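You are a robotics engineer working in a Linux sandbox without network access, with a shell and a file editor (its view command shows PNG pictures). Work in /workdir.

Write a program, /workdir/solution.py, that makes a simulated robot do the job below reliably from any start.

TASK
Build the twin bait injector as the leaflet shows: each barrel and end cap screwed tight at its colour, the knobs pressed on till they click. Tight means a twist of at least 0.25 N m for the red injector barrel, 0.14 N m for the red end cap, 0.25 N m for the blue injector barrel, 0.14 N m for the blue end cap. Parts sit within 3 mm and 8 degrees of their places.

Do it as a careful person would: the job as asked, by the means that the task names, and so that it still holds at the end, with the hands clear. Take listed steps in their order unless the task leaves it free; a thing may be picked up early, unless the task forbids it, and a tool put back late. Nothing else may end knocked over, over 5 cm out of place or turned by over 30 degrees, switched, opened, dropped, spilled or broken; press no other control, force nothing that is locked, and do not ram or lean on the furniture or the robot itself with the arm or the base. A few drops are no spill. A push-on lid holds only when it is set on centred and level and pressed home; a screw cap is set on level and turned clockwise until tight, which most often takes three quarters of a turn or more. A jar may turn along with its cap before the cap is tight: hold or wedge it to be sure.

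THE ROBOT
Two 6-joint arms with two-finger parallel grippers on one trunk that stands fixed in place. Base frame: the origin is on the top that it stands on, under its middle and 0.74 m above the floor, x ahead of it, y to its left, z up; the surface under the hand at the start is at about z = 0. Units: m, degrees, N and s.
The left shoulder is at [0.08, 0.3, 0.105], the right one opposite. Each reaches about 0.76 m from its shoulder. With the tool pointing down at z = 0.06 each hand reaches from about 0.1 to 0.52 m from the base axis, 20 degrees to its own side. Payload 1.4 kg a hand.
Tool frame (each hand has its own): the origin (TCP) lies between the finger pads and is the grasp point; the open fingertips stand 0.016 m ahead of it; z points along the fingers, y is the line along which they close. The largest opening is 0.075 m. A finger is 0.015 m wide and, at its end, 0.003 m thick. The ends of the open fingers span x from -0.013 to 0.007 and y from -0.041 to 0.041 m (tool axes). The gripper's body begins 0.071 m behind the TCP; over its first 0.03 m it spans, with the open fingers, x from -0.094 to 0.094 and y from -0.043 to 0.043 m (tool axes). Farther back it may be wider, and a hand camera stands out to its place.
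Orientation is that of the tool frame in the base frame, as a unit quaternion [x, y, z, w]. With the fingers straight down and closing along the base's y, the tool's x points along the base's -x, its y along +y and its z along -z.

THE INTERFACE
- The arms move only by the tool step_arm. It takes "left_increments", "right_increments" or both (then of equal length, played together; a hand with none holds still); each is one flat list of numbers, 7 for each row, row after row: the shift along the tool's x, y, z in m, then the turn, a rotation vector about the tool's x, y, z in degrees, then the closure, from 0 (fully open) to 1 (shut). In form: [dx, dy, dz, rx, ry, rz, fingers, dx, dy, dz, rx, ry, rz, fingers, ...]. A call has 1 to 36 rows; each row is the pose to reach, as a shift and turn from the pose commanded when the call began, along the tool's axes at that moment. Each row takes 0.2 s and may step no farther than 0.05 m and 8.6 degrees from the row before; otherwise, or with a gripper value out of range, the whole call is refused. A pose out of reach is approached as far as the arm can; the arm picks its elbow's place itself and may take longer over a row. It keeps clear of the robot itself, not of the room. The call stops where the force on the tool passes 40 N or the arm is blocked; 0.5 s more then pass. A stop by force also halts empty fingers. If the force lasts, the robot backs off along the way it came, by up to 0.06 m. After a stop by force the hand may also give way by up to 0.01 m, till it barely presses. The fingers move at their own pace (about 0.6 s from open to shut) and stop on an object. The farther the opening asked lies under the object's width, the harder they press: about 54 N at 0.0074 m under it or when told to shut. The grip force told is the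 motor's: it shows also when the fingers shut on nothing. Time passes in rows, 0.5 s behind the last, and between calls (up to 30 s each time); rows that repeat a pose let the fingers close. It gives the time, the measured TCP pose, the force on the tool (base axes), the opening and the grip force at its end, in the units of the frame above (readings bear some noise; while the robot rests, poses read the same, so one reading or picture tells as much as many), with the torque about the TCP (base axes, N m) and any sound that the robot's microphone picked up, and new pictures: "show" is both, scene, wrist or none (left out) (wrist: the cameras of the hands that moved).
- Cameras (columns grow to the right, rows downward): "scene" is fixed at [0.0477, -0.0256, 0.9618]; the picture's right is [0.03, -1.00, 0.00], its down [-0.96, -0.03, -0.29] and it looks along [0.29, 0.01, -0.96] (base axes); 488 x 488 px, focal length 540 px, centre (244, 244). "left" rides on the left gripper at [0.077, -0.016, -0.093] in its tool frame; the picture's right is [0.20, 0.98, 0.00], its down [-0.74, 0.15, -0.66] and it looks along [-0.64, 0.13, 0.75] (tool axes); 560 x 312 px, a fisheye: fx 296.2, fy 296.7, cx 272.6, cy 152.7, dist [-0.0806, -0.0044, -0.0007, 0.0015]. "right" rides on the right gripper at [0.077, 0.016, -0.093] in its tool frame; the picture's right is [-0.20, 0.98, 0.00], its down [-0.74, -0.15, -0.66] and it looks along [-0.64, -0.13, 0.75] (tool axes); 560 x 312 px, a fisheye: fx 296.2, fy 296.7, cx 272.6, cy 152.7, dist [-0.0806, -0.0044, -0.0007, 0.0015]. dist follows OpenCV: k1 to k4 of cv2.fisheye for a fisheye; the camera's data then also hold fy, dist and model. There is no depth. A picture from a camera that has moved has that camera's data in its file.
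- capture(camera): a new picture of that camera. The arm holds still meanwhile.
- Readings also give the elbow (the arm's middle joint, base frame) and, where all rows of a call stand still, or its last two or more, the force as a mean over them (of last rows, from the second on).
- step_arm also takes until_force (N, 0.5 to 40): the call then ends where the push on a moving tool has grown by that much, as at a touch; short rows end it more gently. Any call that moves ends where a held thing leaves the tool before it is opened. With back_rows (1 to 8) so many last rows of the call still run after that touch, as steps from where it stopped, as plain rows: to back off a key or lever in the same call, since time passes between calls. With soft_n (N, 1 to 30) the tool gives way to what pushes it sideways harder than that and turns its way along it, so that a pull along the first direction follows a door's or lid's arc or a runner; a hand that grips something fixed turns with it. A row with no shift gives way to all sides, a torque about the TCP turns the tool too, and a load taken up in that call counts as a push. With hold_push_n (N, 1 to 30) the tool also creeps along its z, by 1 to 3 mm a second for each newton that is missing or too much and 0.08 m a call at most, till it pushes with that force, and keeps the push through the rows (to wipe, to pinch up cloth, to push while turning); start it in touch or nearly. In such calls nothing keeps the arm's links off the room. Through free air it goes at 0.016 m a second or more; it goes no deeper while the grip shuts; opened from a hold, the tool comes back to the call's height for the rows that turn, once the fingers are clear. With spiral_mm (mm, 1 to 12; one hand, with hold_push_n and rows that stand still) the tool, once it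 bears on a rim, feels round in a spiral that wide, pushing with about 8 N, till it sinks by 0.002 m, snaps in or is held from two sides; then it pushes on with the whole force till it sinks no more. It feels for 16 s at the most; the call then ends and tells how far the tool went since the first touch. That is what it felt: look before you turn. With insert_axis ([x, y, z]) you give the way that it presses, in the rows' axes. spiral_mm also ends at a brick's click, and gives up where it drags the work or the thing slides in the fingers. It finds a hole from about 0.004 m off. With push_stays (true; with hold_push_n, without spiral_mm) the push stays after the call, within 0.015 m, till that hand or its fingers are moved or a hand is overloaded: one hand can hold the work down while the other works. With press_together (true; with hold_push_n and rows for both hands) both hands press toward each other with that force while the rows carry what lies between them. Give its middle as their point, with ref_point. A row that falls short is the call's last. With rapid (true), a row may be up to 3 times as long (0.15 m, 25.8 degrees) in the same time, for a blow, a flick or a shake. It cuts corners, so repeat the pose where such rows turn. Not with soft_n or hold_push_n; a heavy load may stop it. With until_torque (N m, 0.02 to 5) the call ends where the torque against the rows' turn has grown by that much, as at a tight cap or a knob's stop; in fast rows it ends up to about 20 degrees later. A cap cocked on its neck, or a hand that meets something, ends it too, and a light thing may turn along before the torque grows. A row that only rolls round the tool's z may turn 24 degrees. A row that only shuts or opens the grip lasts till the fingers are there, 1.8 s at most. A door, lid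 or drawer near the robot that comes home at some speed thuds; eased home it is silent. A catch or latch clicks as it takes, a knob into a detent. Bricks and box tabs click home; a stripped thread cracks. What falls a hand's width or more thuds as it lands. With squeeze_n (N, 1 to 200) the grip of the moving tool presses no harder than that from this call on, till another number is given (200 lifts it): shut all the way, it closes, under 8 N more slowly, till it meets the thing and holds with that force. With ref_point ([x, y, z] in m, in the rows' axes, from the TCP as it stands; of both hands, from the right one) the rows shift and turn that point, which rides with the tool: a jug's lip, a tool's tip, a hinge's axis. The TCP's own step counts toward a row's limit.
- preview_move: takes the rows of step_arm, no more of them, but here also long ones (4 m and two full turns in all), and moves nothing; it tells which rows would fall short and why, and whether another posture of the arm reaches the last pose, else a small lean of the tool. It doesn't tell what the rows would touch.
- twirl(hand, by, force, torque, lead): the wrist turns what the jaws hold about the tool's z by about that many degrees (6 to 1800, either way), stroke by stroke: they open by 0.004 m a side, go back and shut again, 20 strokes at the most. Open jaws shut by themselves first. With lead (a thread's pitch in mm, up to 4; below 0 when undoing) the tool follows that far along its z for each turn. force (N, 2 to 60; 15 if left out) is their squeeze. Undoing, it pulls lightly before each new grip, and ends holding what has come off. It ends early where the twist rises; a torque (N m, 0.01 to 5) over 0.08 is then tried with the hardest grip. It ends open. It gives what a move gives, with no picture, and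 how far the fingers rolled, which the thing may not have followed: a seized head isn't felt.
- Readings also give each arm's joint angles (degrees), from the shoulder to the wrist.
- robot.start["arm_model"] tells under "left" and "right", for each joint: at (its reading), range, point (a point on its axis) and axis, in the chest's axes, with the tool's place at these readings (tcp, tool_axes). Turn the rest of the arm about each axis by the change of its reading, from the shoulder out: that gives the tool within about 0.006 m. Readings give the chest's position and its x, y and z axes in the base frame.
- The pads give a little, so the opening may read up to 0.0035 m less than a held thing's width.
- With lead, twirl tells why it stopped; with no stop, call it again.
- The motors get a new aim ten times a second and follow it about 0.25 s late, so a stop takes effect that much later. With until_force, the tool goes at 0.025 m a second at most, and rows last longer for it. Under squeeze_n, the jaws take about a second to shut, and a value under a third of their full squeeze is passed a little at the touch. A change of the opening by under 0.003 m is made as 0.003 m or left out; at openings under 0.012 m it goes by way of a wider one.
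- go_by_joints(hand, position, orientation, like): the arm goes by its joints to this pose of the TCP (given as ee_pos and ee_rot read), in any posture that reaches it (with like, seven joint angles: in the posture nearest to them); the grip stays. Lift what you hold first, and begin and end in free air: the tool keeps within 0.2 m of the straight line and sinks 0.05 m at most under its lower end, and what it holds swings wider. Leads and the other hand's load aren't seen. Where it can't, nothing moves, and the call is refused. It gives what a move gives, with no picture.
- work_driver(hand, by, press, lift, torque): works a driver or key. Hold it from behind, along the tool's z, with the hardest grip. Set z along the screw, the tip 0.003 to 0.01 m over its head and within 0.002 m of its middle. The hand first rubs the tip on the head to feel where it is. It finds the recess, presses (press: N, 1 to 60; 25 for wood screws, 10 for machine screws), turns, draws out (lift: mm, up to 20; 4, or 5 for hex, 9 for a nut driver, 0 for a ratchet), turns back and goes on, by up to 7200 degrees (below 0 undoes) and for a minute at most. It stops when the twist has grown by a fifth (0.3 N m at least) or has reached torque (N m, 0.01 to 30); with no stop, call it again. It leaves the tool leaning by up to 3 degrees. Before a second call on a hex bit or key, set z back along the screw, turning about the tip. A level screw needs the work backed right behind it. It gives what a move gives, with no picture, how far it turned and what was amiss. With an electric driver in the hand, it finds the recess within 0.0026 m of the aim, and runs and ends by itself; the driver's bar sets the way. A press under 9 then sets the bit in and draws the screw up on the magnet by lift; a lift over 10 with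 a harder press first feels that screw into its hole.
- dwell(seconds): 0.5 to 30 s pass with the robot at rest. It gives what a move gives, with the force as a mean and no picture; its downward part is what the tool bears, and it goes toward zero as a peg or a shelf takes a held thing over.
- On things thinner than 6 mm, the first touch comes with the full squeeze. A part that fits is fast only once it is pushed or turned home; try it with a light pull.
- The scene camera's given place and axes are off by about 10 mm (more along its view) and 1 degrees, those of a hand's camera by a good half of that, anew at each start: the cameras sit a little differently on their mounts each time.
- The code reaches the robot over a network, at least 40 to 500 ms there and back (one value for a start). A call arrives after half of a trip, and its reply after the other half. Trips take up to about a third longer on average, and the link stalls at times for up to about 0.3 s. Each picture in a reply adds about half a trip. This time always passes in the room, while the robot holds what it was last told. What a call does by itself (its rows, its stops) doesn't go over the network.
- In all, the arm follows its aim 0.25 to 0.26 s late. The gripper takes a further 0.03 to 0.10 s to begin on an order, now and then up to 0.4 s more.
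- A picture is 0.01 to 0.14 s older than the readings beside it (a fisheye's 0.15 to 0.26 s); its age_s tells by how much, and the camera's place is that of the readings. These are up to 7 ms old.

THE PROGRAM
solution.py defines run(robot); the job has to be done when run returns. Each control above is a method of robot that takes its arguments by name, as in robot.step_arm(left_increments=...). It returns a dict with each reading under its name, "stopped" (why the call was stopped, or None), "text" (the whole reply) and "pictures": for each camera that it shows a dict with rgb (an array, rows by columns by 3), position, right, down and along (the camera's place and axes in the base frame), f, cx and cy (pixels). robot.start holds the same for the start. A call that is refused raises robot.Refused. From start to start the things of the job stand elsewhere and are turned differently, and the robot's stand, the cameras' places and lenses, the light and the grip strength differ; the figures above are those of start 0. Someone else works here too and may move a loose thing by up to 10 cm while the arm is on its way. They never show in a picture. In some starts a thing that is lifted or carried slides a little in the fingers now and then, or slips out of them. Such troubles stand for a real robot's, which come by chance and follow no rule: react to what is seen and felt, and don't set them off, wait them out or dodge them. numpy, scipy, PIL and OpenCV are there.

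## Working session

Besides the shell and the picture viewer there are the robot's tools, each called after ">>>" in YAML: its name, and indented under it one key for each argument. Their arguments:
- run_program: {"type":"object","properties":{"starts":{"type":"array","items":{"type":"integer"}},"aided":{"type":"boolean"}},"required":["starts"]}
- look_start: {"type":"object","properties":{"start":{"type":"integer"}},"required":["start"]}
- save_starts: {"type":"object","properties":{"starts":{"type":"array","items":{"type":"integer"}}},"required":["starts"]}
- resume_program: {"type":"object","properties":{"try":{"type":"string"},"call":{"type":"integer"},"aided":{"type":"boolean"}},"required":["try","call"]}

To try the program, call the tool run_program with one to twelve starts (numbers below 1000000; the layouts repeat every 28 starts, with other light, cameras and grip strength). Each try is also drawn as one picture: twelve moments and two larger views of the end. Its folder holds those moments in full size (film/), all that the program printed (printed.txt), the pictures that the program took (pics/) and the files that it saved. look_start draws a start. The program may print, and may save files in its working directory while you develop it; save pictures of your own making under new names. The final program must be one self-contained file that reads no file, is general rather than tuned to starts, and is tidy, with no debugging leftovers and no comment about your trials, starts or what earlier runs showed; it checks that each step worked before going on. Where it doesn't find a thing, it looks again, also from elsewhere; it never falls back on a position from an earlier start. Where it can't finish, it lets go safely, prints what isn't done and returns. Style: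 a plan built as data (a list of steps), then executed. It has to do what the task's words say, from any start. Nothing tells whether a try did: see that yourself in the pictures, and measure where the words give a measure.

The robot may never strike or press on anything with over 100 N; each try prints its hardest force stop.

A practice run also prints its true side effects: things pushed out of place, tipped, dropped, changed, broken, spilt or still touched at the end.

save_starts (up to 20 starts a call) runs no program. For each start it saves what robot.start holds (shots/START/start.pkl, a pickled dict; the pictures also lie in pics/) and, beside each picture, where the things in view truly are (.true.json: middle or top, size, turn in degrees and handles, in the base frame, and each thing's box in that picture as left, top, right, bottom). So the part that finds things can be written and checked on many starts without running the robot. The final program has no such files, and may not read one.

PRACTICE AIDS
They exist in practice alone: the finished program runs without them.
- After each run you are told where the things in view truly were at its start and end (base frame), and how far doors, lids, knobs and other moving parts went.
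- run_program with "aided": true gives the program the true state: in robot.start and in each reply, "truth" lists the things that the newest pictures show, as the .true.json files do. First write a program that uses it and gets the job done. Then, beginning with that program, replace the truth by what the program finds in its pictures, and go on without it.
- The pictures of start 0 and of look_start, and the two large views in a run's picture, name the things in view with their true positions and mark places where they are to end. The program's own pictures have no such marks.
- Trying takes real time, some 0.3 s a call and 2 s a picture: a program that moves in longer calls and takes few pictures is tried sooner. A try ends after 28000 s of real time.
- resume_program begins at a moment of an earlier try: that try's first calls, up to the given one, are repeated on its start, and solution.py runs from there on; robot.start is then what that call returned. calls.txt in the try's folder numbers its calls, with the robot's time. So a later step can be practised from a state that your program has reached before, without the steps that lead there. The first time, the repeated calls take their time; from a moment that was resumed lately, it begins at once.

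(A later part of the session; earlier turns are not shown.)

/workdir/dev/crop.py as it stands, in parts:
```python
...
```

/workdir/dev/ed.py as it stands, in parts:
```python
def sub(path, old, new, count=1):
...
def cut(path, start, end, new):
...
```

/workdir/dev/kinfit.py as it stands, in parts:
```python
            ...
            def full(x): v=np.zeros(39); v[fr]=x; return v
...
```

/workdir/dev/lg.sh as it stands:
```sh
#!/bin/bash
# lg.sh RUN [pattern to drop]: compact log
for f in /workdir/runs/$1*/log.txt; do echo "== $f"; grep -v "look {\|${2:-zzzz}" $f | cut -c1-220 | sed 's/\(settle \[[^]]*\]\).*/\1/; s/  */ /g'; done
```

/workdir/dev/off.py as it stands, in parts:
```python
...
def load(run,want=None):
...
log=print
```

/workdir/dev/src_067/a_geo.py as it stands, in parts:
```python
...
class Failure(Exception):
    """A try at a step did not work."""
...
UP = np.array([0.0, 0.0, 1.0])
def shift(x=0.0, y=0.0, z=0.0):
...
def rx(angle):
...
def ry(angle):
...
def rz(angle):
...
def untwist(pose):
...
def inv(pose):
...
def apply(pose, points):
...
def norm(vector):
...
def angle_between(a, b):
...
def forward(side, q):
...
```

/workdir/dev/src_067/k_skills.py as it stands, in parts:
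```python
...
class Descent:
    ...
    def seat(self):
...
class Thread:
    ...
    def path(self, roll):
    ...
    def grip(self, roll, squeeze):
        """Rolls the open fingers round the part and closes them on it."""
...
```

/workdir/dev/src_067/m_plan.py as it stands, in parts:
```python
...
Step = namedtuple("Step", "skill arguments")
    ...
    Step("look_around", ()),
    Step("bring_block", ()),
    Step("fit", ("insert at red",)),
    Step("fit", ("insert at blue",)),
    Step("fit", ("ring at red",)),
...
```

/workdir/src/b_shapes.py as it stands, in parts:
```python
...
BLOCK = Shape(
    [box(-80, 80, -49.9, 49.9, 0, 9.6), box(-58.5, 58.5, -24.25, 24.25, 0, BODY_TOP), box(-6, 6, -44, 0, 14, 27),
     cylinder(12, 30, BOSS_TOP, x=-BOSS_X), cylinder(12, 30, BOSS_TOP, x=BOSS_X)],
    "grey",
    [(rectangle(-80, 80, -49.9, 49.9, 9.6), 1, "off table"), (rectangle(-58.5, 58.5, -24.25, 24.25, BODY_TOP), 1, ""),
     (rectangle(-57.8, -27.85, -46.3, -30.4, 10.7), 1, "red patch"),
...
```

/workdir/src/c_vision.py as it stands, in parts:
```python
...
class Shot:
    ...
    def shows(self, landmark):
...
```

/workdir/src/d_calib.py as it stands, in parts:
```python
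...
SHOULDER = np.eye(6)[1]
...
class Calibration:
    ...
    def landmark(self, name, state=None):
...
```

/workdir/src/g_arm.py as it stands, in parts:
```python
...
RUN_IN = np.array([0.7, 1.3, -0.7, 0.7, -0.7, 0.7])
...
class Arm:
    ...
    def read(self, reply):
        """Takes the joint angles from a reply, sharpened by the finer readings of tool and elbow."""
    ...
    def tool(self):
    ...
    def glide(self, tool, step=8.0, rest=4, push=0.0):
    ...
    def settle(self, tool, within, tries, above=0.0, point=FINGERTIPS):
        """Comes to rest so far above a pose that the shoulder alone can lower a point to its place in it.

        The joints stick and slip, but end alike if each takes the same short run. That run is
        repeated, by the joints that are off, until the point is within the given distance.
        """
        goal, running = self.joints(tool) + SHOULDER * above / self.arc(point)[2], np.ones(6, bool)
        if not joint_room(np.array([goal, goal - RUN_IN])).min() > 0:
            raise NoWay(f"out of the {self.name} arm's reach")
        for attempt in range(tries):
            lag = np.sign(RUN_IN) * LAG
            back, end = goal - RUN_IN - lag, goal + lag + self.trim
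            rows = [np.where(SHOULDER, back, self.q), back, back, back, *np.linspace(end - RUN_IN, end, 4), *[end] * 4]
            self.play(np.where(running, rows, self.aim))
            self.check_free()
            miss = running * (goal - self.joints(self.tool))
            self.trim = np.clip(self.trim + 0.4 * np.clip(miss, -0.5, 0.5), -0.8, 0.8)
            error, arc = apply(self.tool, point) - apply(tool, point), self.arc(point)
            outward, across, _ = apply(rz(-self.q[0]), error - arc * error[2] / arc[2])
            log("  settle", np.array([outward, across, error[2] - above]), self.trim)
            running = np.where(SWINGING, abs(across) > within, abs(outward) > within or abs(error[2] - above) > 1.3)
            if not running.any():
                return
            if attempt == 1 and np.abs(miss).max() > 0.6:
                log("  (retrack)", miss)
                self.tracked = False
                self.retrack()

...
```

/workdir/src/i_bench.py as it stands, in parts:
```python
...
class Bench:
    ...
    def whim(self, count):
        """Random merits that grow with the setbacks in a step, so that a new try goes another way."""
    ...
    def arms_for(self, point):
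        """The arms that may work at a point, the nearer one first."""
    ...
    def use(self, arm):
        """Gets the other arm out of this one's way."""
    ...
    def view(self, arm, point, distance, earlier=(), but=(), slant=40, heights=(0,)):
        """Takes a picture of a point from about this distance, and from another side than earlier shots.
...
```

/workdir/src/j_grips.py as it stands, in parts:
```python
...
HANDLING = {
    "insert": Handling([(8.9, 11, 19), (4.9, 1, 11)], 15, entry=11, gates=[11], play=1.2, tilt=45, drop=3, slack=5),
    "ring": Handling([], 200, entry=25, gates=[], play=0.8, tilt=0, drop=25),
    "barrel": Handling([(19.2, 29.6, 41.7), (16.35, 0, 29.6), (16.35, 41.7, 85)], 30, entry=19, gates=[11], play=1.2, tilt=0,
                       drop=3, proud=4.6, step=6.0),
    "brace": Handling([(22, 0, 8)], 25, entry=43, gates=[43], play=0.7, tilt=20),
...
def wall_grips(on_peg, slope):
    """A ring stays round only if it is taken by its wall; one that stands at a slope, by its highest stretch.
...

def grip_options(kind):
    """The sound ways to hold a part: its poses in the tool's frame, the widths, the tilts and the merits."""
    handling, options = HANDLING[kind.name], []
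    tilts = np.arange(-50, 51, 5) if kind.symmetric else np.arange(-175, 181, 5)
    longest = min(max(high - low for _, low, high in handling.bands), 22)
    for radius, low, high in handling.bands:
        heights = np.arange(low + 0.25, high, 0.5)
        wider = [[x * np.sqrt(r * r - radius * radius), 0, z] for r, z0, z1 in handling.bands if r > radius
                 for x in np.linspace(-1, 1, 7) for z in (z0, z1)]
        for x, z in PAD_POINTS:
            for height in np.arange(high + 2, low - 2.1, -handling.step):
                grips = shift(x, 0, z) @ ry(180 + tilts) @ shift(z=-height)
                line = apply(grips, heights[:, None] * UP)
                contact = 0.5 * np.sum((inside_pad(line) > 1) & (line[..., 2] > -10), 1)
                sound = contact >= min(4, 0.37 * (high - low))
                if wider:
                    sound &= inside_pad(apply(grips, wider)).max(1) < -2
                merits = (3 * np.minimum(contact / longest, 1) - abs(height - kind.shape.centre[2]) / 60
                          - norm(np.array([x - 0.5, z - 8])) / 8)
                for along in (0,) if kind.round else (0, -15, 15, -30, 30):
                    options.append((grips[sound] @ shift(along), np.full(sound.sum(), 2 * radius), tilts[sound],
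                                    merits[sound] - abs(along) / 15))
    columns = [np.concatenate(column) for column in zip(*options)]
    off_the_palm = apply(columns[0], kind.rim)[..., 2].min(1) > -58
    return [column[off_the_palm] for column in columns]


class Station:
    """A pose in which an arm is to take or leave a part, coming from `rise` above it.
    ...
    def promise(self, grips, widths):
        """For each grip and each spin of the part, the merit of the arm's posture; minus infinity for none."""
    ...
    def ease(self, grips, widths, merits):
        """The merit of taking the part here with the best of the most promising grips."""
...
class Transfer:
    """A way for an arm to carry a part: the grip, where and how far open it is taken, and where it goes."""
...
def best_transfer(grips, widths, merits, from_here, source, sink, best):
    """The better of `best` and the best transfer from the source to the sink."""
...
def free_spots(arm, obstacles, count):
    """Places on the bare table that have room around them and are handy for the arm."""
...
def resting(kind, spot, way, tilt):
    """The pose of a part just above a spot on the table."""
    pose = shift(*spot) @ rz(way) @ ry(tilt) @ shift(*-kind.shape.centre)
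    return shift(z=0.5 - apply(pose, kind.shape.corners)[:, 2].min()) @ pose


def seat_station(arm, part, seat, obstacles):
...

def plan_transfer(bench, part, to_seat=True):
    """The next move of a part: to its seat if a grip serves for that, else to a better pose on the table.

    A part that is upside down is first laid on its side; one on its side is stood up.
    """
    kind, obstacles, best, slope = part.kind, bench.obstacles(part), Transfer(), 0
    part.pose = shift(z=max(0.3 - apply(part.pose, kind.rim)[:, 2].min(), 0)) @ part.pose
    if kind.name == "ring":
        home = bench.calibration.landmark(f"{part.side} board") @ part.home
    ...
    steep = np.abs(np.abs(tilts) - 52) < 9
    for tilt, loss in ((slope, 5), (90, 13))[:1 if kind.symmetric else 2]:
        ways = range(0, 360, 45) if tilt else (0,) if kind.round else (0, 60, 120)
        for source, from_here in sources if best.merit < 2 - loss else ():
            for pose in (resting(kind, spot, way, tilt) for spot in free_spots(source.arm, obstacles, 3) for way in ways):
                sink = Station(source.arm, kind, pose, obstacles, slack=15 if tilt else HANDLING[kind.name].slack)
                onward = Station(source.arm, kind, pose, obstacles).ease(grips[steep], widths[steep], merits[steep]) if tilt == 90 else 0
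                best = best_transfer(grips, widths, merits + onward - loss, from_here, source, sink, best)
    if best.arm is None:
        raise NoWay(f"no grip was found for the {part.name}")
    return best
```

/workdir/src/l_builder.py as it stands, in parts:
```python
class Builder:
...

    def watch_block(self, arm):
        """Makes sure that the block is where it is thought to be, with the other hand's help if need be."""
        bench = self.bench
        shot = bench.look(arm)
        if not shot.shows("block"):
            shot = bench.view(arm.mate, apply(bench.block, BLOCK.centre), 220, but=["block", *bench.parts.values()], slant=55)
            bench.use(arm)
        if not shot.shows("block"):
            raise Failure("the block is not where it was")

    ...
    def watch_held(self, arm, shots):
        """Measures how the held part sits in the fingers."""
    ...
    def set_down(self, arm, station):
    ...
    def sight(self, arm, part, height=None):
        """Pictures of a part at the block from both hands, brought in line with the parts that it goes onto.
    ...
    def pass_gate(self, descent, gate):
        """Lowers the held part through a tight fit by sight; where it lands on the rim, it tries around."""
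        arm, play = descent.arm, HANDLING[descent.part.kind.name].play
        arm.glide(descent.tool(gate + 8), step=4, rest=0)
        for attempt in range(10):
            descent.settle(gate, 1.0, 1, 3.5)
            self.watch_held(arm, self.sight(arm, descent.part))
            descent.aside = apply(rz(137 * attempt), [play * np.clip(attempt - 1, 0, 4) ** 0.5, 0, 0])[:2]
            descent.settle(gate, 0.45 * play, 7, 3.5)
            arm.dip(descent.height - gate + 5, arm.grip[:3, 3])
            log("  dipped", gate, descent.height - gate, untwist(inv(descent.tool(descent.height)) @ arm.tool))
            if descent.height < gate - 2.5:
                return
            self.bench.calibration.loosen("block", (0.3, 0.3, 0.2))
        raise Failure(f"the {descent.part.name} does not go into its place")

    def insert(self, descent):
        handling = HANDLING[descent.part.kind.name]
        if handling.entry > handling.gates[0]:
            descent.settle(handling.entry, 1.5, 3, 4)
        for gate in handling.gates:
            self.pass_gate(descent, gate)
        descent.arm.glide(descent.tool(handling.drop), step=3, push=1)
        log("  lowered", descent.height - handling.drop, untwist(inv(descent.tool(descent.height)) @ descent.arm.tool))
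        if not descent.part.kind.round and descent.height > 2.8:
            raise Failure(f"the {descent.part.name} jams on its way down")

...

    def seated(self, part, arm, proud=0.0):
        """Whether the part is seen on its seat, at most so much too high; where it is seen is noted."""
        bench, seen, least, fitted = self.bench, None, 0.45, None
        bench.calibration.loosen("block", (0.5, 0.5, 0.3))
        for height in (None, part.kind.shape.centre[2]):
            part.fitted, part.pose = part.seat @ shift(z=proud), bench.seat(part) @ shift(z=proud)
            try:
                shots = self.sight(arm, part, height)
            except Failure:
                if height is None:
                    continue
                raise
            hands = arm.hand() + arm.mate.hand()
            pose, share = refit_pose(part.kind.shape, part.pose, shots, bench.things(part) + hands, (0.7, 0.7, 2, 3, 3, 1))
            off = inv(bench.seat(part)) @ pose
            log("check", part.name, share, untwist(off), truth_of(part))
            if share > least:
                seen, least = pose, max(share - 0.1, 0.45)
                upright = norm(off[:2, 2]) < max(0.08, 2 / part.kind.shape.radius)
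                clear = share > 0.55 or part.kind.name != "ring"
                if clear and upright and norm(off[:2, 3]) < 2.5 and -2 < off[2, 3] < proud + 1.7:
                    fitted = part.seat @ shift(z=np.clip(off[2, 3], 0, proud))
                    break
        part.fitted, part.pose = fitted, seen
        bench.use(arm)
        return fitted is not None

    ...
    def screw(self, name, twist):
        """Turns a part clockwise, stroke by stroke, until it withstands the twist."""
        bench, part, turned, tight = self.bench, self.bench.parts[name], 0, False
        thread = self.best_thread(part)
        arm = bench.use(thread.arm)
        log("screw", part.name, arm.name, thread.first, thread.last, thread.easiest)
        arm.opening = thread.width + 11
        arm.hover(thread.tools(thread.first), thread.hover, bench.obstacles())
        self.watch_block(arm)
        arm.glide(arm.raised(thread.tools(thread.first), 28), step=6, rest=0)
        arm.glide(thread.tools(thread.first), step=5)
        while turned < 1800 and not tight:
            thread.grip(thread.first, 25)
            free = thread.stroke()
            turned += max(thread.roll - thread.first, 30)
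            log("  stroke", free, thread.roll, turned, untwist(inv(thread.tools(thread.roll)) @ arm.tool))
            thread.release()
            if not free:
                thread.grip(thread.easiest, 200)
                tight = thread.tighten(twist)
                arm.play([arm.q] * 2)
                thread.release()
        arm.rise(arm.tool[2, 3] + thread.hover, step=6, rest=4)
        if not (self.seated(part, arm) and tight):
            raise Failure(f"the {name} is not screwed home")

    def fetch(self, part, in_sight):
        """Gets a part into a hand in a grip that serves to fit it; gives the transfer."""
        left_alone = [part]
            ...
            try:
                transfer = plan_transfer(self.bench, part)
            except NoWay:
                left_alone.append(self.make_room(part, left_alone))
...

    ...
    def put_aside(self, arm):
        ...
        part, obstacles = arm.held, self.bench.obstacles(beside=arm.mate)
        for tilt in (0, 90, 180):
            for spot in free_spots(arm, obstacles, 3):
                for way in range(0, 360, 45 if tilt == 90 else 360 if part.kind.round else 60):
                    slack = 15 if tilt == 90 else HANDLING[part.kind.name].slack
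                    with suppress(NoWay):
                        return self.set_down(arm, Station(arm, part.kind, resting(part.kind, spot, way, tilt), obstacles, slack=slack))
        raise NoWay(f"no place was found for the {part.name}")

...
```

```bash
cd /workdir; dev/lg.sh 071_start115 "CHECKP\|stroke\|  seek" | awk '/STEP fit (red|blue) cap/{f=1} f' | head -75 | cut -c1-150; cat src/k_skills.py | sed -n 1,50p
```

```text
 751 1901 139 STEP fit red cap
 756 1913 140 inspect red cap 2 0.8 0.6 [333.13 337.5 11.64] 0.68 159.74
 756 1913 140 plan red cap left 0.58 True [207.26 35.15 117.8 ] [ 5.29 0. 19.16 -0. -160. -0. ]
 758 1919 141 take red cap 0.8 [-0. 0. 0.] [ 0.26 0.29 -0.03]
 760 1925 141 settle [ 0.52 -0.17 0.16]
 761 1927 141 gripped 41.3 16.4 41.6 [-0.57 0. -0.15 0. 0.13 0. ]
 763 1930 141 held 0.7 [ 0.07 0.38 0.61 -0.14 -0.76 0. ]
 768 1942 141 guides [0.76] [array([ 0.22, 0.39, -0.01])] 0.9
 768 1942 141 guides [0.73] [array([0.23, 0.01, 0.02])] 0
 768 1942 141 held 0.82 [ 0.3 -0.72 -0.22 0.14 0.13 -0. ]
 769 1946 141 settle [ 0.68 -0.18 0.8 ]
 771 1952 141 settle [ 0.59 -0.14 -0.3 ]
 773 1952 141 guides [0.65] [array([0.29, 0.15, 0.16])] 0.92
 773 1952 141 guides [0.8] [array([ 0.45, -0.17, -0.31])] 0
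 773 1952 141 held 0.77 [-0.4 -0.14 0.01 0.08 0.07 -0. ]
 774 1956 141 settle [-0.5 -0.43 0.01]
 775 1960 141 settle [-0.53 -0.55 -0.4 ]
 776 1963 141 settle [0.22 0.19 0.03]
 777 1965 141 dipped 26 -6.6 [-1.18 -0.1 0.41 0.2 1.46 -0.22]
 779 1970 142 settle [10.12 1.71 10.81]
 781 1970 142 guides [0.37] [] 0.1
 781 1970 142 guides [0.2] [] 0.1
 781 1970 142 guides [0.87] [array([ 1.64, -0.56, -0.92])] 0
 781 1970 143 held 0.61 [-4.78 -1.08 -4.12 -0.47 1.41 -0.01]
 782 1975 143 settle [-2.36 -0.97 -2.57]
 783 1978 143 settle [-1.27 -0.43 -0.67]
 784 1982 143 settle [-0.83 -0.35 -0.23]
 785 1985 143 settle [-0.23 -0.31 -0.35]
 786 1987 143 dipped 10 -4.84 [-0.4 -0.32 0.23 0.26 1.12 -0.19]
 787 1989 143 lowered 1.19 [-0.02 -0.12 -0.01 0.16 -0.43 -0.12]
 791 1994 143 guides [0.42] [array([-0.01, 0.57, -0.21])] 0.94
 791 1994 143 guides [0.3] [] 0
 791 1994 143 guides [0.67] [array([ 0.37, 0.02, -0. ])] 0
 791 1994 143 check red cap 0.73 [ 2.14 1.76 6.55 -5.93 8.37 -0.22] ('T', [199, 33, 128], 11)
 794 2005 149 guides [0.4] [] 0.91
 794 2005 149 guides [0.92] [array([0. , 1.51, 0.01])] 0.91
 794 2005 149 guides [0.56] [array([-1.02, 0.38, -0.25])] 0.97
 794 2005 149 check red cap 0.85 [ 2.42 1.81 6.9 -6.01 8.1 -0.59] ('T', [199, 33, 128], 11)
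 795 2010 149 TROUBLE fit red cap Failure('the red cap does not sit in its place') 
 838 2104 152 STEP fit red cap
 842 2110 152 guides [0.29] [] 0.94
 842 2110 152 guides [0.58] [array([-0.56, 2.07, -0.28])] 0.94
 842 2110 152 guides [0.] [] 0
 842 2110 152 guides [0.] [] 0
 842 2110 152 check red cap 0.8 [ 3.82 1.33 7.37 -6.27 7.85 -0.43] ('T', [199, 33, 128], 11)
 845 2118 153 guides [0.25] [] 0.95
 845 2118 153 guides [0.44] [array([ 0.82, -0.29, 0.2 ])] 0.95
 845 2118 153 guides [0.31] [] 0.99
 845 2118 153 guides [0.7] [array([ 0.09, -0.27, -0.12])] 0.99
 845 2118 153 check red cap 0.84 [ 1.34 0.5 6.83 -6.01 7.87 0.74] ('T', [199, 33, 128], 11)
 846 2122 155 plan red cap left 1.52 True [207.86 35.05 117.8 ] [ 1.18 0. 7.88 -0. -160. -0. ]
 848 2128 155 take red cap 0.73 [0.07 0.39 0.05] [0.8 0.32 0.38]
 850 2134 155 settle [-0.11 0.64 -0.7 ]
 851 2136 155 gripped 41.3 18.4 41.6 [ 0.07 0. 0.7 0. -0.09 0. ]
 853 2140 155 held 0.65 [ 0.69 0.15 -0.11 0.08 -0.23 -0. ]
 858 2152 156 guides [0.47] [array([-0.12, 0.11, -0.06])] 0.78
 858 2152 156 guides [0.57] [array([-0.03, -0.68, -0.62])] 0
 858 2152 156 held 0.81 [ 1.42 0.09 -0.36 -0.02 -0.11 0. ]
 859 2156 156 settle [-1.51 -0.1 -1.82]
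 860 2159 156 settle [-0.02 0.18 -0.51]
 862 2165 156 settle [ 0.67 -0.31 -0.44]
 864 2165 156 guides [0.54] [array([-0.24, 0.14, -0.06])] 0.81
 864 2165 156 guides [0.9] [array([-0.34, -0.79, -0.61])] 0
 864 2165 156 held 0.72 [ 1.03 -0.05 0.76 0.83 -17.77 0.03]
 865 2170 156 settle [0.06 0.98 0.83]
 866 2173 156 settle [ 1.1 -0.32 0.68]
 867 2176 156 settle [ 0.82 -0.37 4.5 ]
 868 2180 156 settle [ 0.93 -0.32 4.6 ]
 869 2183 156 settle [ 0.35 -0.38 3.73]
 870 2186 156 settle [ 0.98 -1.1 2.28]
 871 2189 156 settle [-0.62 -0.37 2.22]
 872 2192 156 dipped 26 3.28 [ 2.28 -0.69 -0.08 0.22 0.36 -0.06]
 873 2195 156 settle [-0.72 -1.21 0.32]
 875 2195 156 guides [0.73] [array([0.6 , 0.11, 0.29])] 0.88
 875 2195 156 guides [0.5] [array([-0.6 , -0.13, 0.38])] 0


# ---------------------------------------------------------------- handling

BLOCK_WEIGHT, BLOCK_WIDTH = 11.0, 48.5
BLOCK_SKIN = skin(BLOCK.solids[:2], 8.0)
SCREWING = {"barrel": (32.7, 77.0, 40.0), "cap": (41.6, 16.0, 60.0)}
BLOCK_GRIPS = np.array([rz(end) @ shift(along, 0, 28 + abs(tilt) / 6) @ DOWN @ rz(spin) @ ry(tilt)
                        for along, spin, tilt in ((17, 0, 0), (17, 0, 18), (20, 0, -18), (23, 180, 18)) for end in (0, 180)])


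def block_is_handy(x, y, yaw):
    """Whether the block stands where the hands can turn both end caps."""
    return 186 < x < 250 - 0.3 * abs(y) and abs(y) < 58 and abs(abs(wrap(yaw)) - 90) < 20


def between_fingers(grip, kind):
    """The grip once the closing fingers have centred the part and squared it to their faces."""
    middle = apply(grip, kind.shape.centre)
    axis = unit(grip[:3, 2] * [1, 0, 1])
    across = np.array([0, 1 if kind.round else np.sign(grip[1, 1]), 0])
    return frame(np.transpose([np.cross(across, axis), across, axis]), middle * [1, 0, 1]) @ shift(*-kind.shape.centre)


class Descent:
    """The line along which a held part goes down to its seat, in the spin of a given pose."""

    def __init__(self, bench, arm, pose):
        self.bench, self.arm, self.part = bench, arm, arm.held
        self.spin = inv(self.seat) @ pose
        self.spin[2, 3], self.aside = 0, np.zeros(2)

    @property
    def seat(self):
        return self.bench.seat(self.part)

    @property
    def height(self):
        return (inv(self.seat) @ self.arm.tool @ self.arm.grip)[2, 3]

    def tool(self, height):
        return self.seat @ shift(*self.aside, height) @ self.spin @ inv(self.arm.grip)

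    def settle(self, height, within, tries, above):
        self.arm.settle(self.tool(height), within, tries, above, self.arm.grip[:3, 3])


class Thread:
    """The poses of a hand that turns a part about the axis of its seat, by their clockwise roll."""
```

```bash
cd /workdir; cat > /tmp/q.py <<'E'
exec(open('/workdir/dev/off.py').read())
import glob,re
cal,S,D=load('071_start115',lambda n:n in (772,773,780,781))
for s in S:
    if s.n in (772,780) or s.name=='left':
        z=lambda q:apply(forward(1,q),[5,0,19])
        print(s.n,s.name,s.q,z(s.q-RUN_IN)-z(s.q),z(s.q-RUN_IN*SHOULDER)-z(s.q))
for run in sorted(glob.glob('/workdir/runs/071*')+glob.glob('/workdir/runs/067*')):
    L=open(run+'/log.txt').read().split('\n'); o=[]
    for i,l in enumerate(L):
        m=re.search(r'dipped 26 (-[\d.]+)',l)
        if m and float(m.group(1))<-2.5:
            g=[x for x in L[i+1:i+40] if 'dipped 10' in x][:1]; k=next((j for j in range(i,i+40) if j<len(L) and 'dipped 10' in L[j]),i)
            e=re.search(r'\[([^]]*)\]',L[i+1]); o.append('%s [%s] n%d %s'%(m.group(1),' '.join('%.1f'%float(v) for v in e.group(1).split()[:3]) if e else '',sum('settle' in x for x in L[i:k]),g[0].split()[5] if g else ''))
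    print(run[-8:],' | '.join(o))
E
python3 /tmp/q.py | cut -c1-250
```

```text
772 left [-60.11  -1.9   98.21  66.66   0.47   1.62] [-0.79  0.01  3.1 ] [-0.42  0.73  6.13]
780 left [-60.    -2.16 101.14  62.74   0.62   2.02] [-0.8  -0.12  3.22] [-0.3   0.52  6.26]
start101 -6.76 [-0.9 -0.3 -0.3] n8 -5.12 | -5.9 [-0.7 -0.4 -0.9] n5 -6.45
start102 -6.89 [-0.5 -1.1 0.1] n3 -5.36 | -5.84 [-0.3 -0.1 0.7] n3 -6.07
start104 -5.92 [10.3 -1.0 10.3] n7 -4.43 | -7.26 [-1.2 0.6 -0.8] n3 -5.53
_start85 -7.7 [-0.6 0.4 -0.3] n3 -5.79 | -5.69 [0.2 0.2 0.3] n2 -5.83
_start88 -5.94 [10.2 -0.1 10.7] n8 -2.49 | -6.65 [10.2 -0.3 10.8] n6 -3.99
_start90 -5.91 [0.8 0.2 0.4] n2 -5.5 | -6.92 [0.5 0.2 0.2] n2 -5.68
_start91 -5.97 [0.7 -0.6 -1.1] n2 -5.55 | -5.45 [8.0 -0.8 10.3] n8 -3.18
_start94 -6.52 [-0.1 0.5 0.2] n4 -5.8 | -6.95 [11.0 -0.1 11.6] n8 0.42
_start95 
_start96 -8.01 [7.7 0.9 11.6] n7 -4.56 | -6.73 [-0.5 -0.1 -0.2] n2 -6.3
_start98 -7.99 [0.9 1.1 -0.3] n4 -4.97 | -5.22 [-0.3 -0.5 0.6] n3 -5.8
_start99 -5.97 [-0.5 2.4 0.2] n5 -1.34 | -5.36 [0.0 0.3 -0.8] n2 -6.24
start105 -5.6 [-0.4 -0.1 -0.1] n3 -4.25 | -5.75 [-0.1 -0.1 -0.2] n2 -5.63
start106 
start107 -6.06 [2.1 -0.2 2.3] n5 -5.67 | -6.46 [0.3 -0.8 -0.0] n3 -5.7
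start108 -6.39 [-0.1 -0.5 0.2] n2 -5.33 | -5.82 [0.8 0.0 0.2] n2 -5.78
start114 -7.48 [1.0 -0.1 -0.6] n8 -4.35 | -6.82 [-0.8 -0.2 -0.0] n6 -6.06
start115 -6.6 [10.1 1.7 10.8] n5 -4.84
start117 -7.62 [0.1 -0.2 0.1] n2 -5.6 | -6.03 [10.5 -0.4 10.4] n4 -5.33
start120 -8.23 [0.3 -0.3 0.0] n2 -5.75 | -5.15 [0.2 0.6 0.0] n3 -5.38
start125 
start128 -6.0 [8.4 0.7 11.0] n8 -4.89 | -7.55 [-0.2 0.9 -0.3] n2 -6.22
start137 -5.71 [0.6 -1.1 1.1] n5 -5.71 | -7.88 [0.3 -0.8 0.8] n8 -2.72
start138 -7.24 [0.0 -0.2 0.3] n4 -5.63 | -6.17 [0.3 0.3 0.5] n2 -4.43
```

```bash
cd /workdir; sed -n 1,46p src/c_vision.py; cat > /tmp/q.py <<'E'
exec(open('/workdir/dev/off.py').read())
cal,S,D=load('071_start115',lambda n:n in (767,772,773,780,781,790))
for s in S: print(s.n,s.name,s.q,s.strain,untwist(s.tool),[(t['name'],np.round(np.array(t['centre'])*1000,1),t.get('tilt')) for t in s.truth if ('red end' in t['name'] or 'plunger' in t['name'] or 'red inj' in t['name'] or 'block' in t['name']) and 'centre' in t])
E
python3 /tmp/q.py; python3 dev/crop.py 071_start115 772,773,780,781 207 35 140 75 2
```

```text
# ---------------------------------------------------------------- pictures

MOUNTS = {name: frame(np.array([[0.2029 * side, -0.7385, -0.6430], [0.9792, 0.1530 * side, 0.1333 * side],
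                                [0.0, -0.6567, 0.7542]]), (77.5, -16.05 * side, -93.9))
          for name, side in SIDES.items()}
TABLE_GREEN = np.array([0.308, 0.378, 0.314])


def ramp(value, zero, one):
    return np.clip((value - zero) / (one - zero), 0, 1)


def sample(image, uv, smooth=cv2.INTER_LINEAR):
    """The image's values at these pixel positions; an image of bytes stands for shares from 0 to 1."""
    flat = np.asarray(uv, np.float32).reshape(-1, 2)
    padded = np.zeros((-(-len(flat) // 1024) * 1024 or 1024, 2), np.float32)
    padded[:len(flat)] = flat
    values = cv2.remap(image, padded.reshape(-1, 1024, 2), None, smooth, borderMode=cv2.BORDER_REPLICATE)
    values = values.reshape((-1,) + image.shape[2:])[:len(flat)].reshape(uv.shape[:-1] + image.shape[2:])
    return values / np.float32(255) if image.dtype == np.uint8 else values


def table_cast(rgb):
    """The gains that give the table its usual green, or None if little of it shows."""
    pixels = rgb[::4, ::4].reshape(-1, 3).astype(float)
    share = pixels / (pixels.sum(1, keepdims=True) + 1)
    table = (share[:, 1] - share[:, [0, 2]].mean(1) > 0.05) & (share[:, 2] > 0.25) & (pixels[:, 1] > 60)
    return TABLE_GREEN / np.median(share[table], 0) if table.mean() > 0.15 else None


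class Shot:
    """A hand camera's picture, with the state of the arm that took it."""

    def __init__(self, picture, name, aim, opening, gains):
        self.name, self.opening, self.raw, self.gains = name, opening, np.array(picture["rgb"], np.uint8), gains
        self.focal, self.middle = np.array([picture["f"], picture["fy"]]), np.array([picture["cx"], picture["cy"]])
        self.distortion = np.array(picture["dist"], float)
        told = frame(np.transpose([picture[k] for k in ("right", "down", "along")]), np.array(picture["position"]) * 1000)
        self.q = inverse(SIDES[name], told @ inv(MOUNTS[name]))
        self.strain = aim - self.q
        self.tool = self.camera = self.mask = None
        self.layers, self.shares = {}, {}

    def settle(self, tool, camera):
772 left [-60.11  -1.9   98.21  66.66   0.47   1.62] [ 0.42  0.5  -1.14  0.68 -0.66  0.65] [206.18  36.37 162.18  80.74 140.47 -14.35] [('blending block', array([197.,   1.,  24.]), 0), ('plunger rod', array([196.,  36., 112.]), 0), ('plunger rod', array([196., -33., 112.]), 0), ('red injector barrel', array([197.,  35.,  80.]), 0), ('red end cap', array([195.,  36., 151.]), 0)]
773 right [20.88 -4.63 89.97 81.06 38.46 41.39] [ 0.23 -0.6   0.33  1.16  0.83  0.78] [ 284.84 -130.56  226.34  -86.3   123.65   44.54] [('blending block', array([197.,   1.,  24.]), 0), ('plunger rod', array([196.,  36., 112.]), 0), ('plunger rod', array([196., -33., 112.]), 0), ('red injector barrel', array([197.,  35.,  80.]), 0), ('red end cap', array([195.,  36., 151.]), 0)]
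780 left [-60.    -2.16 101.14  62.74   0.62   2.02] [ 0.37  0.49 -0.21  0.91 -0.81  0.37] [210.25  32.25 151.71  79.41 139.77 -14.99] [('blending block', array([197.,   1.,  24.]), 0), ('plunger rod', array([198.,  34., 112.]), 3), ('plunger rod', array([196., -33., 112.]), 0), ('red injector barrel', array([197.,  35.,  80.]), 0), ('red end cap', array([199.,  32., 140.]), 2)]
781 right [21.01 -4.74 90.1  81.15 38.49 41.41] [ 0.1  -0.49  0.2   1.07  0.8   0.76] [ 282.23 -129.7   226.83  -86.55  123.6    44.68] [('blending block', array([197.,   1.,  24.]), 0), ('plunger rod', array([197.,  34., 112.]), 2), ('plunger rod', array([196., -33., 112.]), 0), ('red injector barrel', array([197.,  35.,  80.]), 0), ('red end cap', array([198.,  32., 140.]), 2)]
790 left [-59.96  -1.25  95.74  68.01   0.85   1.66] [ 0.25  0.62 -1.11  0.64 -0.08 -0.09] [210.12  33.56 170.93  79.98 140.22 -14.21] [('blending block', array([197.,   1.,  24.]), 0), ('plunger rod', array([198.,  33., 112.]), 3), ('plunger rod', array([196., -33., 112.]), 0), ('red injector barrel', array([197.,  35.,  80.]), 0), ('red end cap', array([199.,  33., 128.]), 11)]
```

View /workdir/v/a.png

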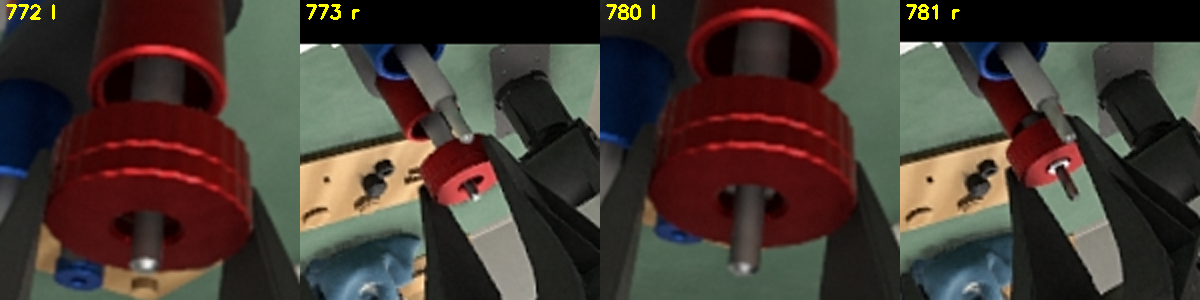

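```bash
cd /workdir; cat > /tmp/q.py <<'E'
exec(open('/workdir/dev/off.py').read())
cal,S,D=load('071_start115',lambda n:845<n<890)
for s in S: print(s.n,s.name,untwist(s.tool)[:3],[(t['name'][:9],np.round(np.array(t['centre'])*1000,1).tolist(),t.get('tilt')) for t in s.truth if ('red end' in t['name'] or 'plunger' in t['name'] and t['centre'][1]>0) and 'centre' in t])
E
python3 /tmp/q.py; python3 dev/crop.py 071_start115 856,858,863,864 207 35 160 75 2; grep -n "" runs/071_start115/calls.txt | sed -n 853,864p | tr '\n' ';'; sed -n '/^ 853 /,/^ 864 /p' runs/071_start115/log.txt | cut -c1-160
```

```text
848 left [208.63  34.95 170.85] [('plunger r', [198.0, 33.0, 112.0], 3), ('red end c', [199.0, 33.0, 128.0], 11)]
853 left [208.94  34.39 185.44] [('plunger r', [198.0, 34.0, 112.0], 2), ('red end c', [199.0, 33.0, 185.0], 11)]
856 left [206.35  38.16 184.95] [('plunger r', [198.0, 34.0, 112.0], 2), ('red end c', [196.0, 37.0, 185.0], 1)]
858 right [329.   -80.94 266.54] [('plunger r', [198.0, 34.0, 112.0], 2), ('red end c', [196.0, 37.0, 185.0], 1)]
863 left [205.52  37.41 150.09] [('plunger r', [196.0, 36.0, 112.0], 1), ('red end c', [194.0, 37.0, 150.0], 18)]
864 right [327.97 -79.7  265.76] [('plunger r', [196.0, 36.0, 112.0], 1), ('red end c', [194.0, 37.0, 151.0], 18)]
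874 left [204.23  37.56 150.85] [('plunger r', [197.0, 35.0, 112.0], 1), ('red end c', [191.0, 41.0, 162.0], 18)]
875 right [325.91 -79.73 264.26] [('plunger r', [197.0, 35.0, 112.0], 1), ('red end c', [191.0, 41.0, 163.0], 17)]
853:853 2140.3 s capture;854:854 2142.5 s step_arm;855:855 2145.0 s step_arm;856:856 2145.3 s capture;857:857 2151.7 s step_arm;858:858 2152.1 s capture;859:859 2155.7 s step_arm;860:860 2159.0 s step_arm;861:861 2161.4 s step_arm;862:862 2164.7 s step_arm;863:863 2165.1 s capture;864:864 2165.7 s capture; 853  2140  155   look {'block': 0.92} [208.33   0.73 -89.57]
 853  2140  155   held 0.65 [ 0.69  0.15 -0.11  0.08 -0.23 -0.  ]
 856  2145  155   look {'block': 0.78} [208.3    0.7  -89.56]
 858  2152  156   look {} [208.3    0.7  -89.56]
 858  2152  156   guides [0.47] [array([-0.12,  0.11, -0.06])] 0.78
 858  2152  156   guides [0.57] [array([-0.03, -0.68, -0.62])] 0
 858  2152  156   held 0.81 [ 1.42  0.09 -0.36 -0.02 -0.11  0.  ]
 859  2156  156   settle [-1.51 -0.1  -1.82] [ 0.07 -0.07 -0.43 -0.02  0.    0.16]
 860  2159  156   settle [-0.02  0.18 -0.51] [ 0.07 -0.09 -0.46  0.02  0.    0.16]
 862  2165  156   settle [ 0.67 -0.31 -0.44] [ 0.14 -0.2  -0.37 -0.01 -0.09  0.13]
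 863  2165  156   look {'block': 0.81} [208.33   0.65 -89.56]
 864  2165  156   look {} [208.33   0.65 -89.56]
```

View /workdir/v/a.png

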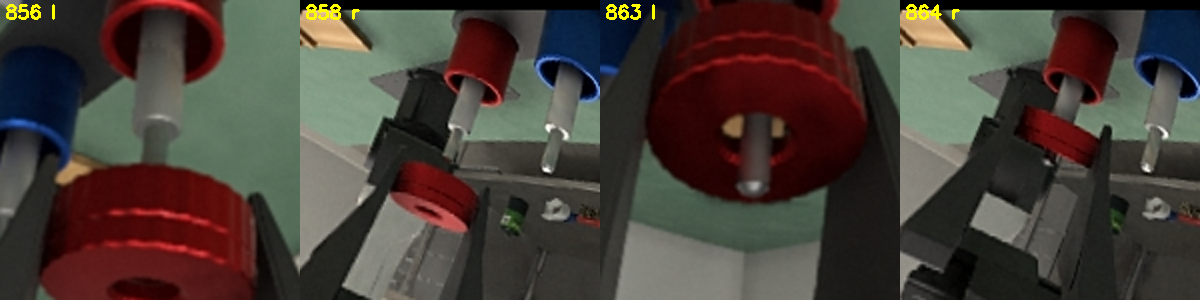

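```bash
cd /workdir; cp -r src dev/src_071; python3 - <<'E'
import sys; sys.path.insert(0,'/workdir/dev')
from ed import *
# second gate: low enough that the run-in does not lift the part out of the first
sub('l_builder.py','''        arm, play = descent.arm, HANDLING[descent.part.kind.name].play
        arm.glide(descent.tool(gate + 8), step=4, rest=0)
        for attempt in range(10):
            descent.settle(gate, 1.0, 1, 3.5)
            self.watch_held(arm, self.sight(arm, descent.part))
''','''        arm, handling = descent.arm, HANDLING[descent.part.kind.name]
        play, engaged = handling.play, gate < handling.gates[0]
        arm.glide(descent.tool(gate + (3 if engaged else 8)), step=4, rest=3 * engaged)
        for attempt in range(10):
            descent.settle(gate, 1.0, 1, 3.5)
            self.watch_held(arm, self.sight(arm, descent.part))
            if angle_between(arm.grip[:3, 2], descent.first_grip[:3, 2]) > 12:
                raise Failure(f"the {descent.part.name} has turned in the fingers")
''')
sub('k_skills.py','''        self.bench, self.arm, self.part = bench, arm, arm.held
        self.spin = inv''','''        self.bench, self.arm, self.part, self.first_grip = bench, arm, arm.held, arm.grip
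        self.spin = inv''')
sub('g_arm.py','''            self.trim = np.clip(self.trim + 0.4 * np.clip(miss, -0.5, 0.5), -0.8, 0.8)
''','''            if np.abs(miss).max() < 1.5:
                self.trim = np.clip(self.trim + 0.4 * np.clip(miss, -0.5, 0.5), -0.8, 0.8)
''')
# study the block
sub('l_builder.py','''    def watch_block(self, arm):''','''    def study_block(self):
        """Looks at the block from several sides with each hand, which tunes both arms to the place of the work."""
        bench = self.bench
        for arm in bench.arms.values():
            shots = []
            for slant in (50, 55, 35):
                with suppress(NoWay):
                    shots.append(bench.view(bench.use(arm), apply(bench.block, BLOCK.centre), 170, shots, ["block"], slant))
            if not any(shot.shows("block") for shot in shots):
                raise Failure("the block is not where it was")

    def watch_block(self, arm):''')
sub('m_plan.py','''    Step("bring_block", ()),
''','''    Step("bring_block", ()),
    Step("study_block", ()),
''')
# tolerances
sub('l_builder.py','''    def seated(self, part, arm, proud=0.0):
        """Whether the part is seen on its seat, at most so much too high; where it is seen is noted."""''','''    def seated(self, part, arm, proud=0.0, tolerance=1.7):
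        """Whether the part is seen on its seat, or so much proud of it; where it is seen is noted."""''')
sub('l_builder.py','-2 < off[2, 3] < proud + 1.7','-2.5 < off[2, 3] < proud + tolerance')
sub('l_builder.py','if not (self.seated(part, arm) and tight):','if not (self.seated(part, arm, tolerance=2.8) and tight):')
sub('l_builder.py','descent.height > 2.8:','descent.height > 4:')
# put aside
sub('l_builder.py','''        for tilt in (0, 90, 180):
            for spot in free_spots(arm, obstacles, 3):
                for way in range(0, 360, 45 if tilt == 90 else 360 if part.kind.round else 60):
                    slack = 15 if tilt == 90 else HANDLING[part.kind.name].slack
                    with suppress(NoWay):
                        return self.set_down(arm, Station(arm, part.kind, resting(part.kind, spot, way, tilt), obstacles, slack=slack))
''','''        tilts = (0, 90, 180, 45, 135) if part.kind.round else (0, 50, 130, 180, 90)
        for height, tilt, spot in product((0, 6, 12), tilts, free_spots(arm, obstacles, 3)):
            slack = 15 if part.kind.round and tilt % 180 else HANDLING[part.kind.name].slack
            for way in ways_to_lie(part.kind, tilt):
                with suppress(NoWay):
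                    pose = shift(z=height) @ resting(part.kind, spot, way, tilt)
                    return self.set_down(arm, Station(arm, part.kind, pose, obstacles, slack=slack))
''')
sub('j_grips.py','''    """The pose of a part just above a spot on the table."""
    pose = shift(*spot) @ rz(way) @ ry(tilt) @ shift(*-kind.shape.centre)
    return shift(z=0.5 - apply(pose, kind.shape.corners)[:, 2].min()) @ pose
''','''    """The pose of a part just above a spot on the table; a bar is tilted about its length."""
    pose = shift(*spot) @ rz(way) @ (ry if kind.round else rx)(tilt) @ shift(*-kind.shape.centre)
    return shift(z=0.5 - apply(pose, kind.shape.corners)[:, 2].min()) @ pose


def ways_to_lie(kind, tilt):
    return range(0, 360, 45) if tilt % 180 else (0,) if kind.round else (0, 60, 120)
''')
sub('j_grips.py','''def grip_options(kind):''','''def edge_grips(kind):
    """A bar that stands on its edge is taken by its faces."""
    half_width = kind.shape.corners[:, 1].max()
    roll, lean, depth = (grid.ravel() for grid in np.meshgrid([0, 180], [-20, 0, 20], [7, 10]))
    tools = shift(0, half_width - depth, kind.height / 2) @ rx(90) @ rz(roll) @ ry(lean) @ shift(z=-15.7)
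    return inv(tools), np.full(len(roll), kind.height), np.full(len(roll), 90), depth / 5 - np.abs(lean) / 40


def grip_options(kind):''')
cut('j_grips.py','def plan_transfer(','    if best.arm is None:','''def plan_transfer(bench, part, to_seat=True, moves=0):
    """The next move of a part: to its seat if a grip serves for that, else to a better pose on the table.

    A part that is upside down is first laid on its side, which is less welcome after each move; one on
    its side is stood up. A bar on its edge is leaned over so far that it falls flat.
    """
    kind, obstacles, best = part.kind, bench.obstacles(part), Transfer()
    part.pose = shift(z=max(0.3 - apply(part.pose, kind.rim)[:, 2].min(), 0)) @ part.pose
    slope = angle_between(part.pose[:3, 2], UP)
    if kind.name == "ring":
        home = bench.calibration.landmark(f"{part.side} board") @ part.home
        on_peg = norm(part.pose[:3, 3] - home[:3, 3]) < 4 and slope < 8
        if on_peg:
            part.pose = shift(*part.pose[:2, 3], home[2, 3])
        slope *= slope > 26
        (grips, widths, tilts, merits), rests = wall_grips(on_peg, slope), [(slope, 5)]
    elif kind.round:
        (grips, widths, tilts, merits), rests = grip_options(kind), [(0, 5), (90, 13 + 3 * moves)]
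        if kind.name == "insert" and slope > kind.rests[-1] + 10:
            rests.insert(1, (kind.rests[-1], 9))
    else:
        (grips, widths, tilts, merits), rests = (edge_grips(kind), [(52, 5)]) if slope > 55 else (grip_options(kind), [(0, 5)])
    sources = [Station(arm, kind, part.pose, obstacles) for arm in bench.arms_for(part.centre)]
    sources = [(source, source.promise(grips, widths) - 1.5 * rank + bench.whim(len(source.poses)))
               for rank, source in enumerate(sources)]
    fitting = np.where(np.abs(tilts) <= HANDLING[kind.name].tilt, merits - np.abs(tilts) / 25, -np.inf)
    for source, from_here in sources if to_seat else ():
        sink = seat_station(source.arm, part, bench.seat(part), obstacles)
        best = best_transfer(grips, widths, fitting, from_here, source, sink, best)
    for tilt, loss in rests:
        lying, next_grips = tilt and not kind.symmetric, np.abs(np.abs(tilts) - (tilt - 38)) < 9
        for source, from_here in sources if best.merit < 2 - loss else ():
            for spot, way in product(free_spots(source.arm, obstacles, 3), ways_to_lie(kind, tilt)):
                there = (source.arm, kind, resting(kind, spot, way, tilt), obstacles)
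                sink = Station(*there, slack=15 if tilt == 90 else HANDLING[kind.name].slack)
                onward = Station(*there).ease(grips[next_grips], widths[next_grips], merits[next_grips]) if lying else 0
                best = best_transfer(grips, widths, merits + onward - loss, from_here, source, sink, best)
''')
sub('l_builder.py','transfer = plan_transfer(self.bench, part)\n','transfer = plan_transfer(self.bench, part, moves=attempt)\n')
E
grep -n "if best.arm is None" -B3 -A3 src/j_grips.py; sed -n 50,119p src/k_skills.py; cat src/e_find.py | sed -n 1,60p
```

```text
238-                sink = Station(*there, slack=15 if tilt == 90 else HANDLING[kind.name].slack)
239-                onward = Station(*there).ease(grips[next_grips], widths[next_grips], merits[next_grips]) if lying else 0
240-                best = best_transfer(grips, widths, merits + onward - loss, from_here, source, sink, best)
241:    if best.arm is None:
242-        raise NoWay(f"no grip was found for the {part.name}")
243-    return best

    def __init__(self, bench, arm, part):
        self.bench, self.arm, self.part = bench, arm, part
        self.width, self.height, self.hover, self.aside = *SCREWING[part.kind.name], 0.0
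        self.obstacles = bench.obstacles(part)
        rolls = np.arange(-129, 130, 3.0)
        q = arm.joints(self.tools(rolls))
        sound = joint_room(q) > 5.5
        sound[sound] = arm.room(q[sound], hand_cloud(arm.side, self.width + 11), self.obstacles, 4) >= 7
        run = max((run[sound[run]] for run in np.split(np.arange(len(rolls)), np.flatnonzero(~sound))), key=len)
        if len(run) < 12:
            raise NoWay(f"the {arm.name} hand has no room to turn the {part.name}")
        self.first, self.last = rolls[run[[0, -1]]]
        self.easiest = np.clip(0, self.first, self.last - 20)

    @property
    def axis(self):
        place = self.bench.seat(self.part)[:3, 3]
        return shift(*place) @ rz(heading(place - [60, 300 * self.arm.side, 0]))

    @property
    def roll(self):
        return -heading(-(inv(self.axis) @ self.arm.tool)[:3, 0])

    def tools(self, rolls):
        return self.axis @ rz(-np.asarray(rolls)) @ shift(self.aside, 0, self.height) @ DOWN

    def path(self, roll):
        return self.arm.joints(self.tools(np.linspace(self.roll, roll, int(abs(roll - self.roll) / 7.2) + 3)[1:]))

    def release(self):
        self.arm.jaws(self.width + 11)
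        self.arm.retrack()

    def grip(self, roll, squeeze):
        """Rolls the open fingers round the part and closes them on it."""
        arm, self.aside = self.arm, 0.0
        arm.follow(self.path(roll), rest=3)
        self.bench.calibration.loosen("block", (0.5, 0.5, 0.4))
        self.bench.look(arm)
        if norm(arm.tool[:3, 3] - self.tools(roll)[:3, 3]) > 1.5:
            arm.settle(self.tools(roll), 1.0, 3)
        arm.jaws(0, squeeze)
        if not -4 < arm.width - self.width < 2:
            raise Failure(f"the {self.part.name} was not gripped for turning")
        self.aside = (rz(self.roll) @ inv(self.axis) @ arm.tool)[0, 3]

    def stroke(self):
        """Turns the part as far as the hand can; false if the twist rises first."""
        try:
            self.arm.follow(self.path(self.roll + 2.5), rest=1, force=-2 * UP)
            self.arm.follow(self.path(self.last), rest=0, force=-2 * UP, until_torque=0.13)
        except (Resistance, Slip):
            return False
        return True

    def tighten(self, twist):
        """Leans on the part and strains the wrist to well over this twist; true if the part withstands it."""
        arm, borne = self.arm, []
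        for share in (1.2, 1.8) + (2.4,) * 6:
            here, ahead = arm.joints(self.tools(self.roll + np.array([0, 5])))
            with suppress(Slip):
                arm.play([here + np.clip((ahead - here) / 0.15, -1, 1) * LAG + arm.loading(here, -10 * UP, -share * twist * UP)] * 3)
            if not arm.tracked:
                break
            borne.append((arm.q[5] - arm.aim[5] - LAG[5]) * STIFFNESS[5] / twist)
            log("   tighten", share, borne[-1], self.roll, arm.reply[arm.name + "_ft_torque"], arm.reply["text"].split("chest axes")[1][62:])
            if sum(np.array(borne) > 1.7) >= 2:
                break
        return sum(np.array(borne) > 1.35) >= 2


# ---------------------------------------------------------------- finding things

CORNER, EXTENT, CELL = np.array([-40, -740]), np.array([780, 1480]), 4
GRID = CORNER + (np.moveaxis(np.indices(EXTENT // CELL), 0, -1) + 0.5) * CELL


def floor_views(shots, colour, z):
    """For each shot, how well it sees each place at height z, and how much that looks like a colour."""
    points = np.dstack([GRID, np.full(GRID.shape[:2], z)])
    for shot in shots:
        uv, steepness = shot.pixels(points), np.maximum(unit(shot.camera[:3, 3] - points)[..., 2], 0).astype(np.float32) ** 3
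        yield steepness * sample(shot.mask, uv), sample(shot.layer(colour), uv)


def floor_map(shots, colour, z):
    total, weights = 0.0, 1e-2
    for weight, likeness in floor_views(shots, colour, z):
        total, weights = total + weight * likeness, weights + weight
    return total / weights


def best_placement(shots, patches, allowed=True, yaws=range(0, 360, 6)):
    """Where a flat pattern of (colour, height, weight, outline, hole) fits best: score, x, y and yaw."""
    maps = {key: floor_map(shots, *key) for key in {patch[:2] for patch in patches}}
    half = int(max(norm(outline[:, :2]).max() for _, _, _, outline, _ in patches) / CELL) + 2
    best = (-np.inf,)
    for yaw in yaws:
        score = 0.0
        for colour, z, weight, *outlines in patches:
            kernel = np.zeros((2 * half + 1,) * 2, np.float32)
            for outline, value in zip(outlines, (1, 0)):
                if outline is not None:
                    corners = (apply(rz(yaw), outline)[:, 1::-1] / CELL + half) * 16
                    cv2.fillConvexPoly(kernel, corners.round().astype(np.int32), value, shift=4)
            score = score + weight * cv2.filter2D(maps[colour, z], -1, kernel / kernel.sum())
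        score = np.where(allowed, score, -np.inf)
        cell = np.unravel_index(score.argmax(), score.shape)
        best = max(best, (score[cell], *GRID[cell], yaw))
    return best


def seek_block(shots, allowed):
    base = rectangle(-80, 80, -50, 50, 0)
    return best_placement(shots, [
        ("grey", 33, 0.25, rectangle(-56, 56, -22, 22, 0), None),
        ("table", 10, -0.5, base, None),
        ("red patch", 10, 0.25, rectangle(-56, -30, -45, -32, 0), None),
        ("blue patch", 10, 0.25, rectangle(30, 56, -45, -32, 0), None),
        ("table", 10, 0.25, rectangle(-100, 100, -70, 70, 0), base * 1.1)], allowed)


def seek_board(shots, allowed, side):
    top = rectangle(-75, 75, -117, 117, 0)
    return best_placement(shots, [
        ("wood", 10, 1.0, top, None),
        ("wood", 10, -1.0, rectangle(-95, 95, -137, 137, 0), top),
        ("orange", 22, 0.3, circle(22, 0, -38 * side, -35), None)], allowed & (GRID[..., 1] * side > 0))
```

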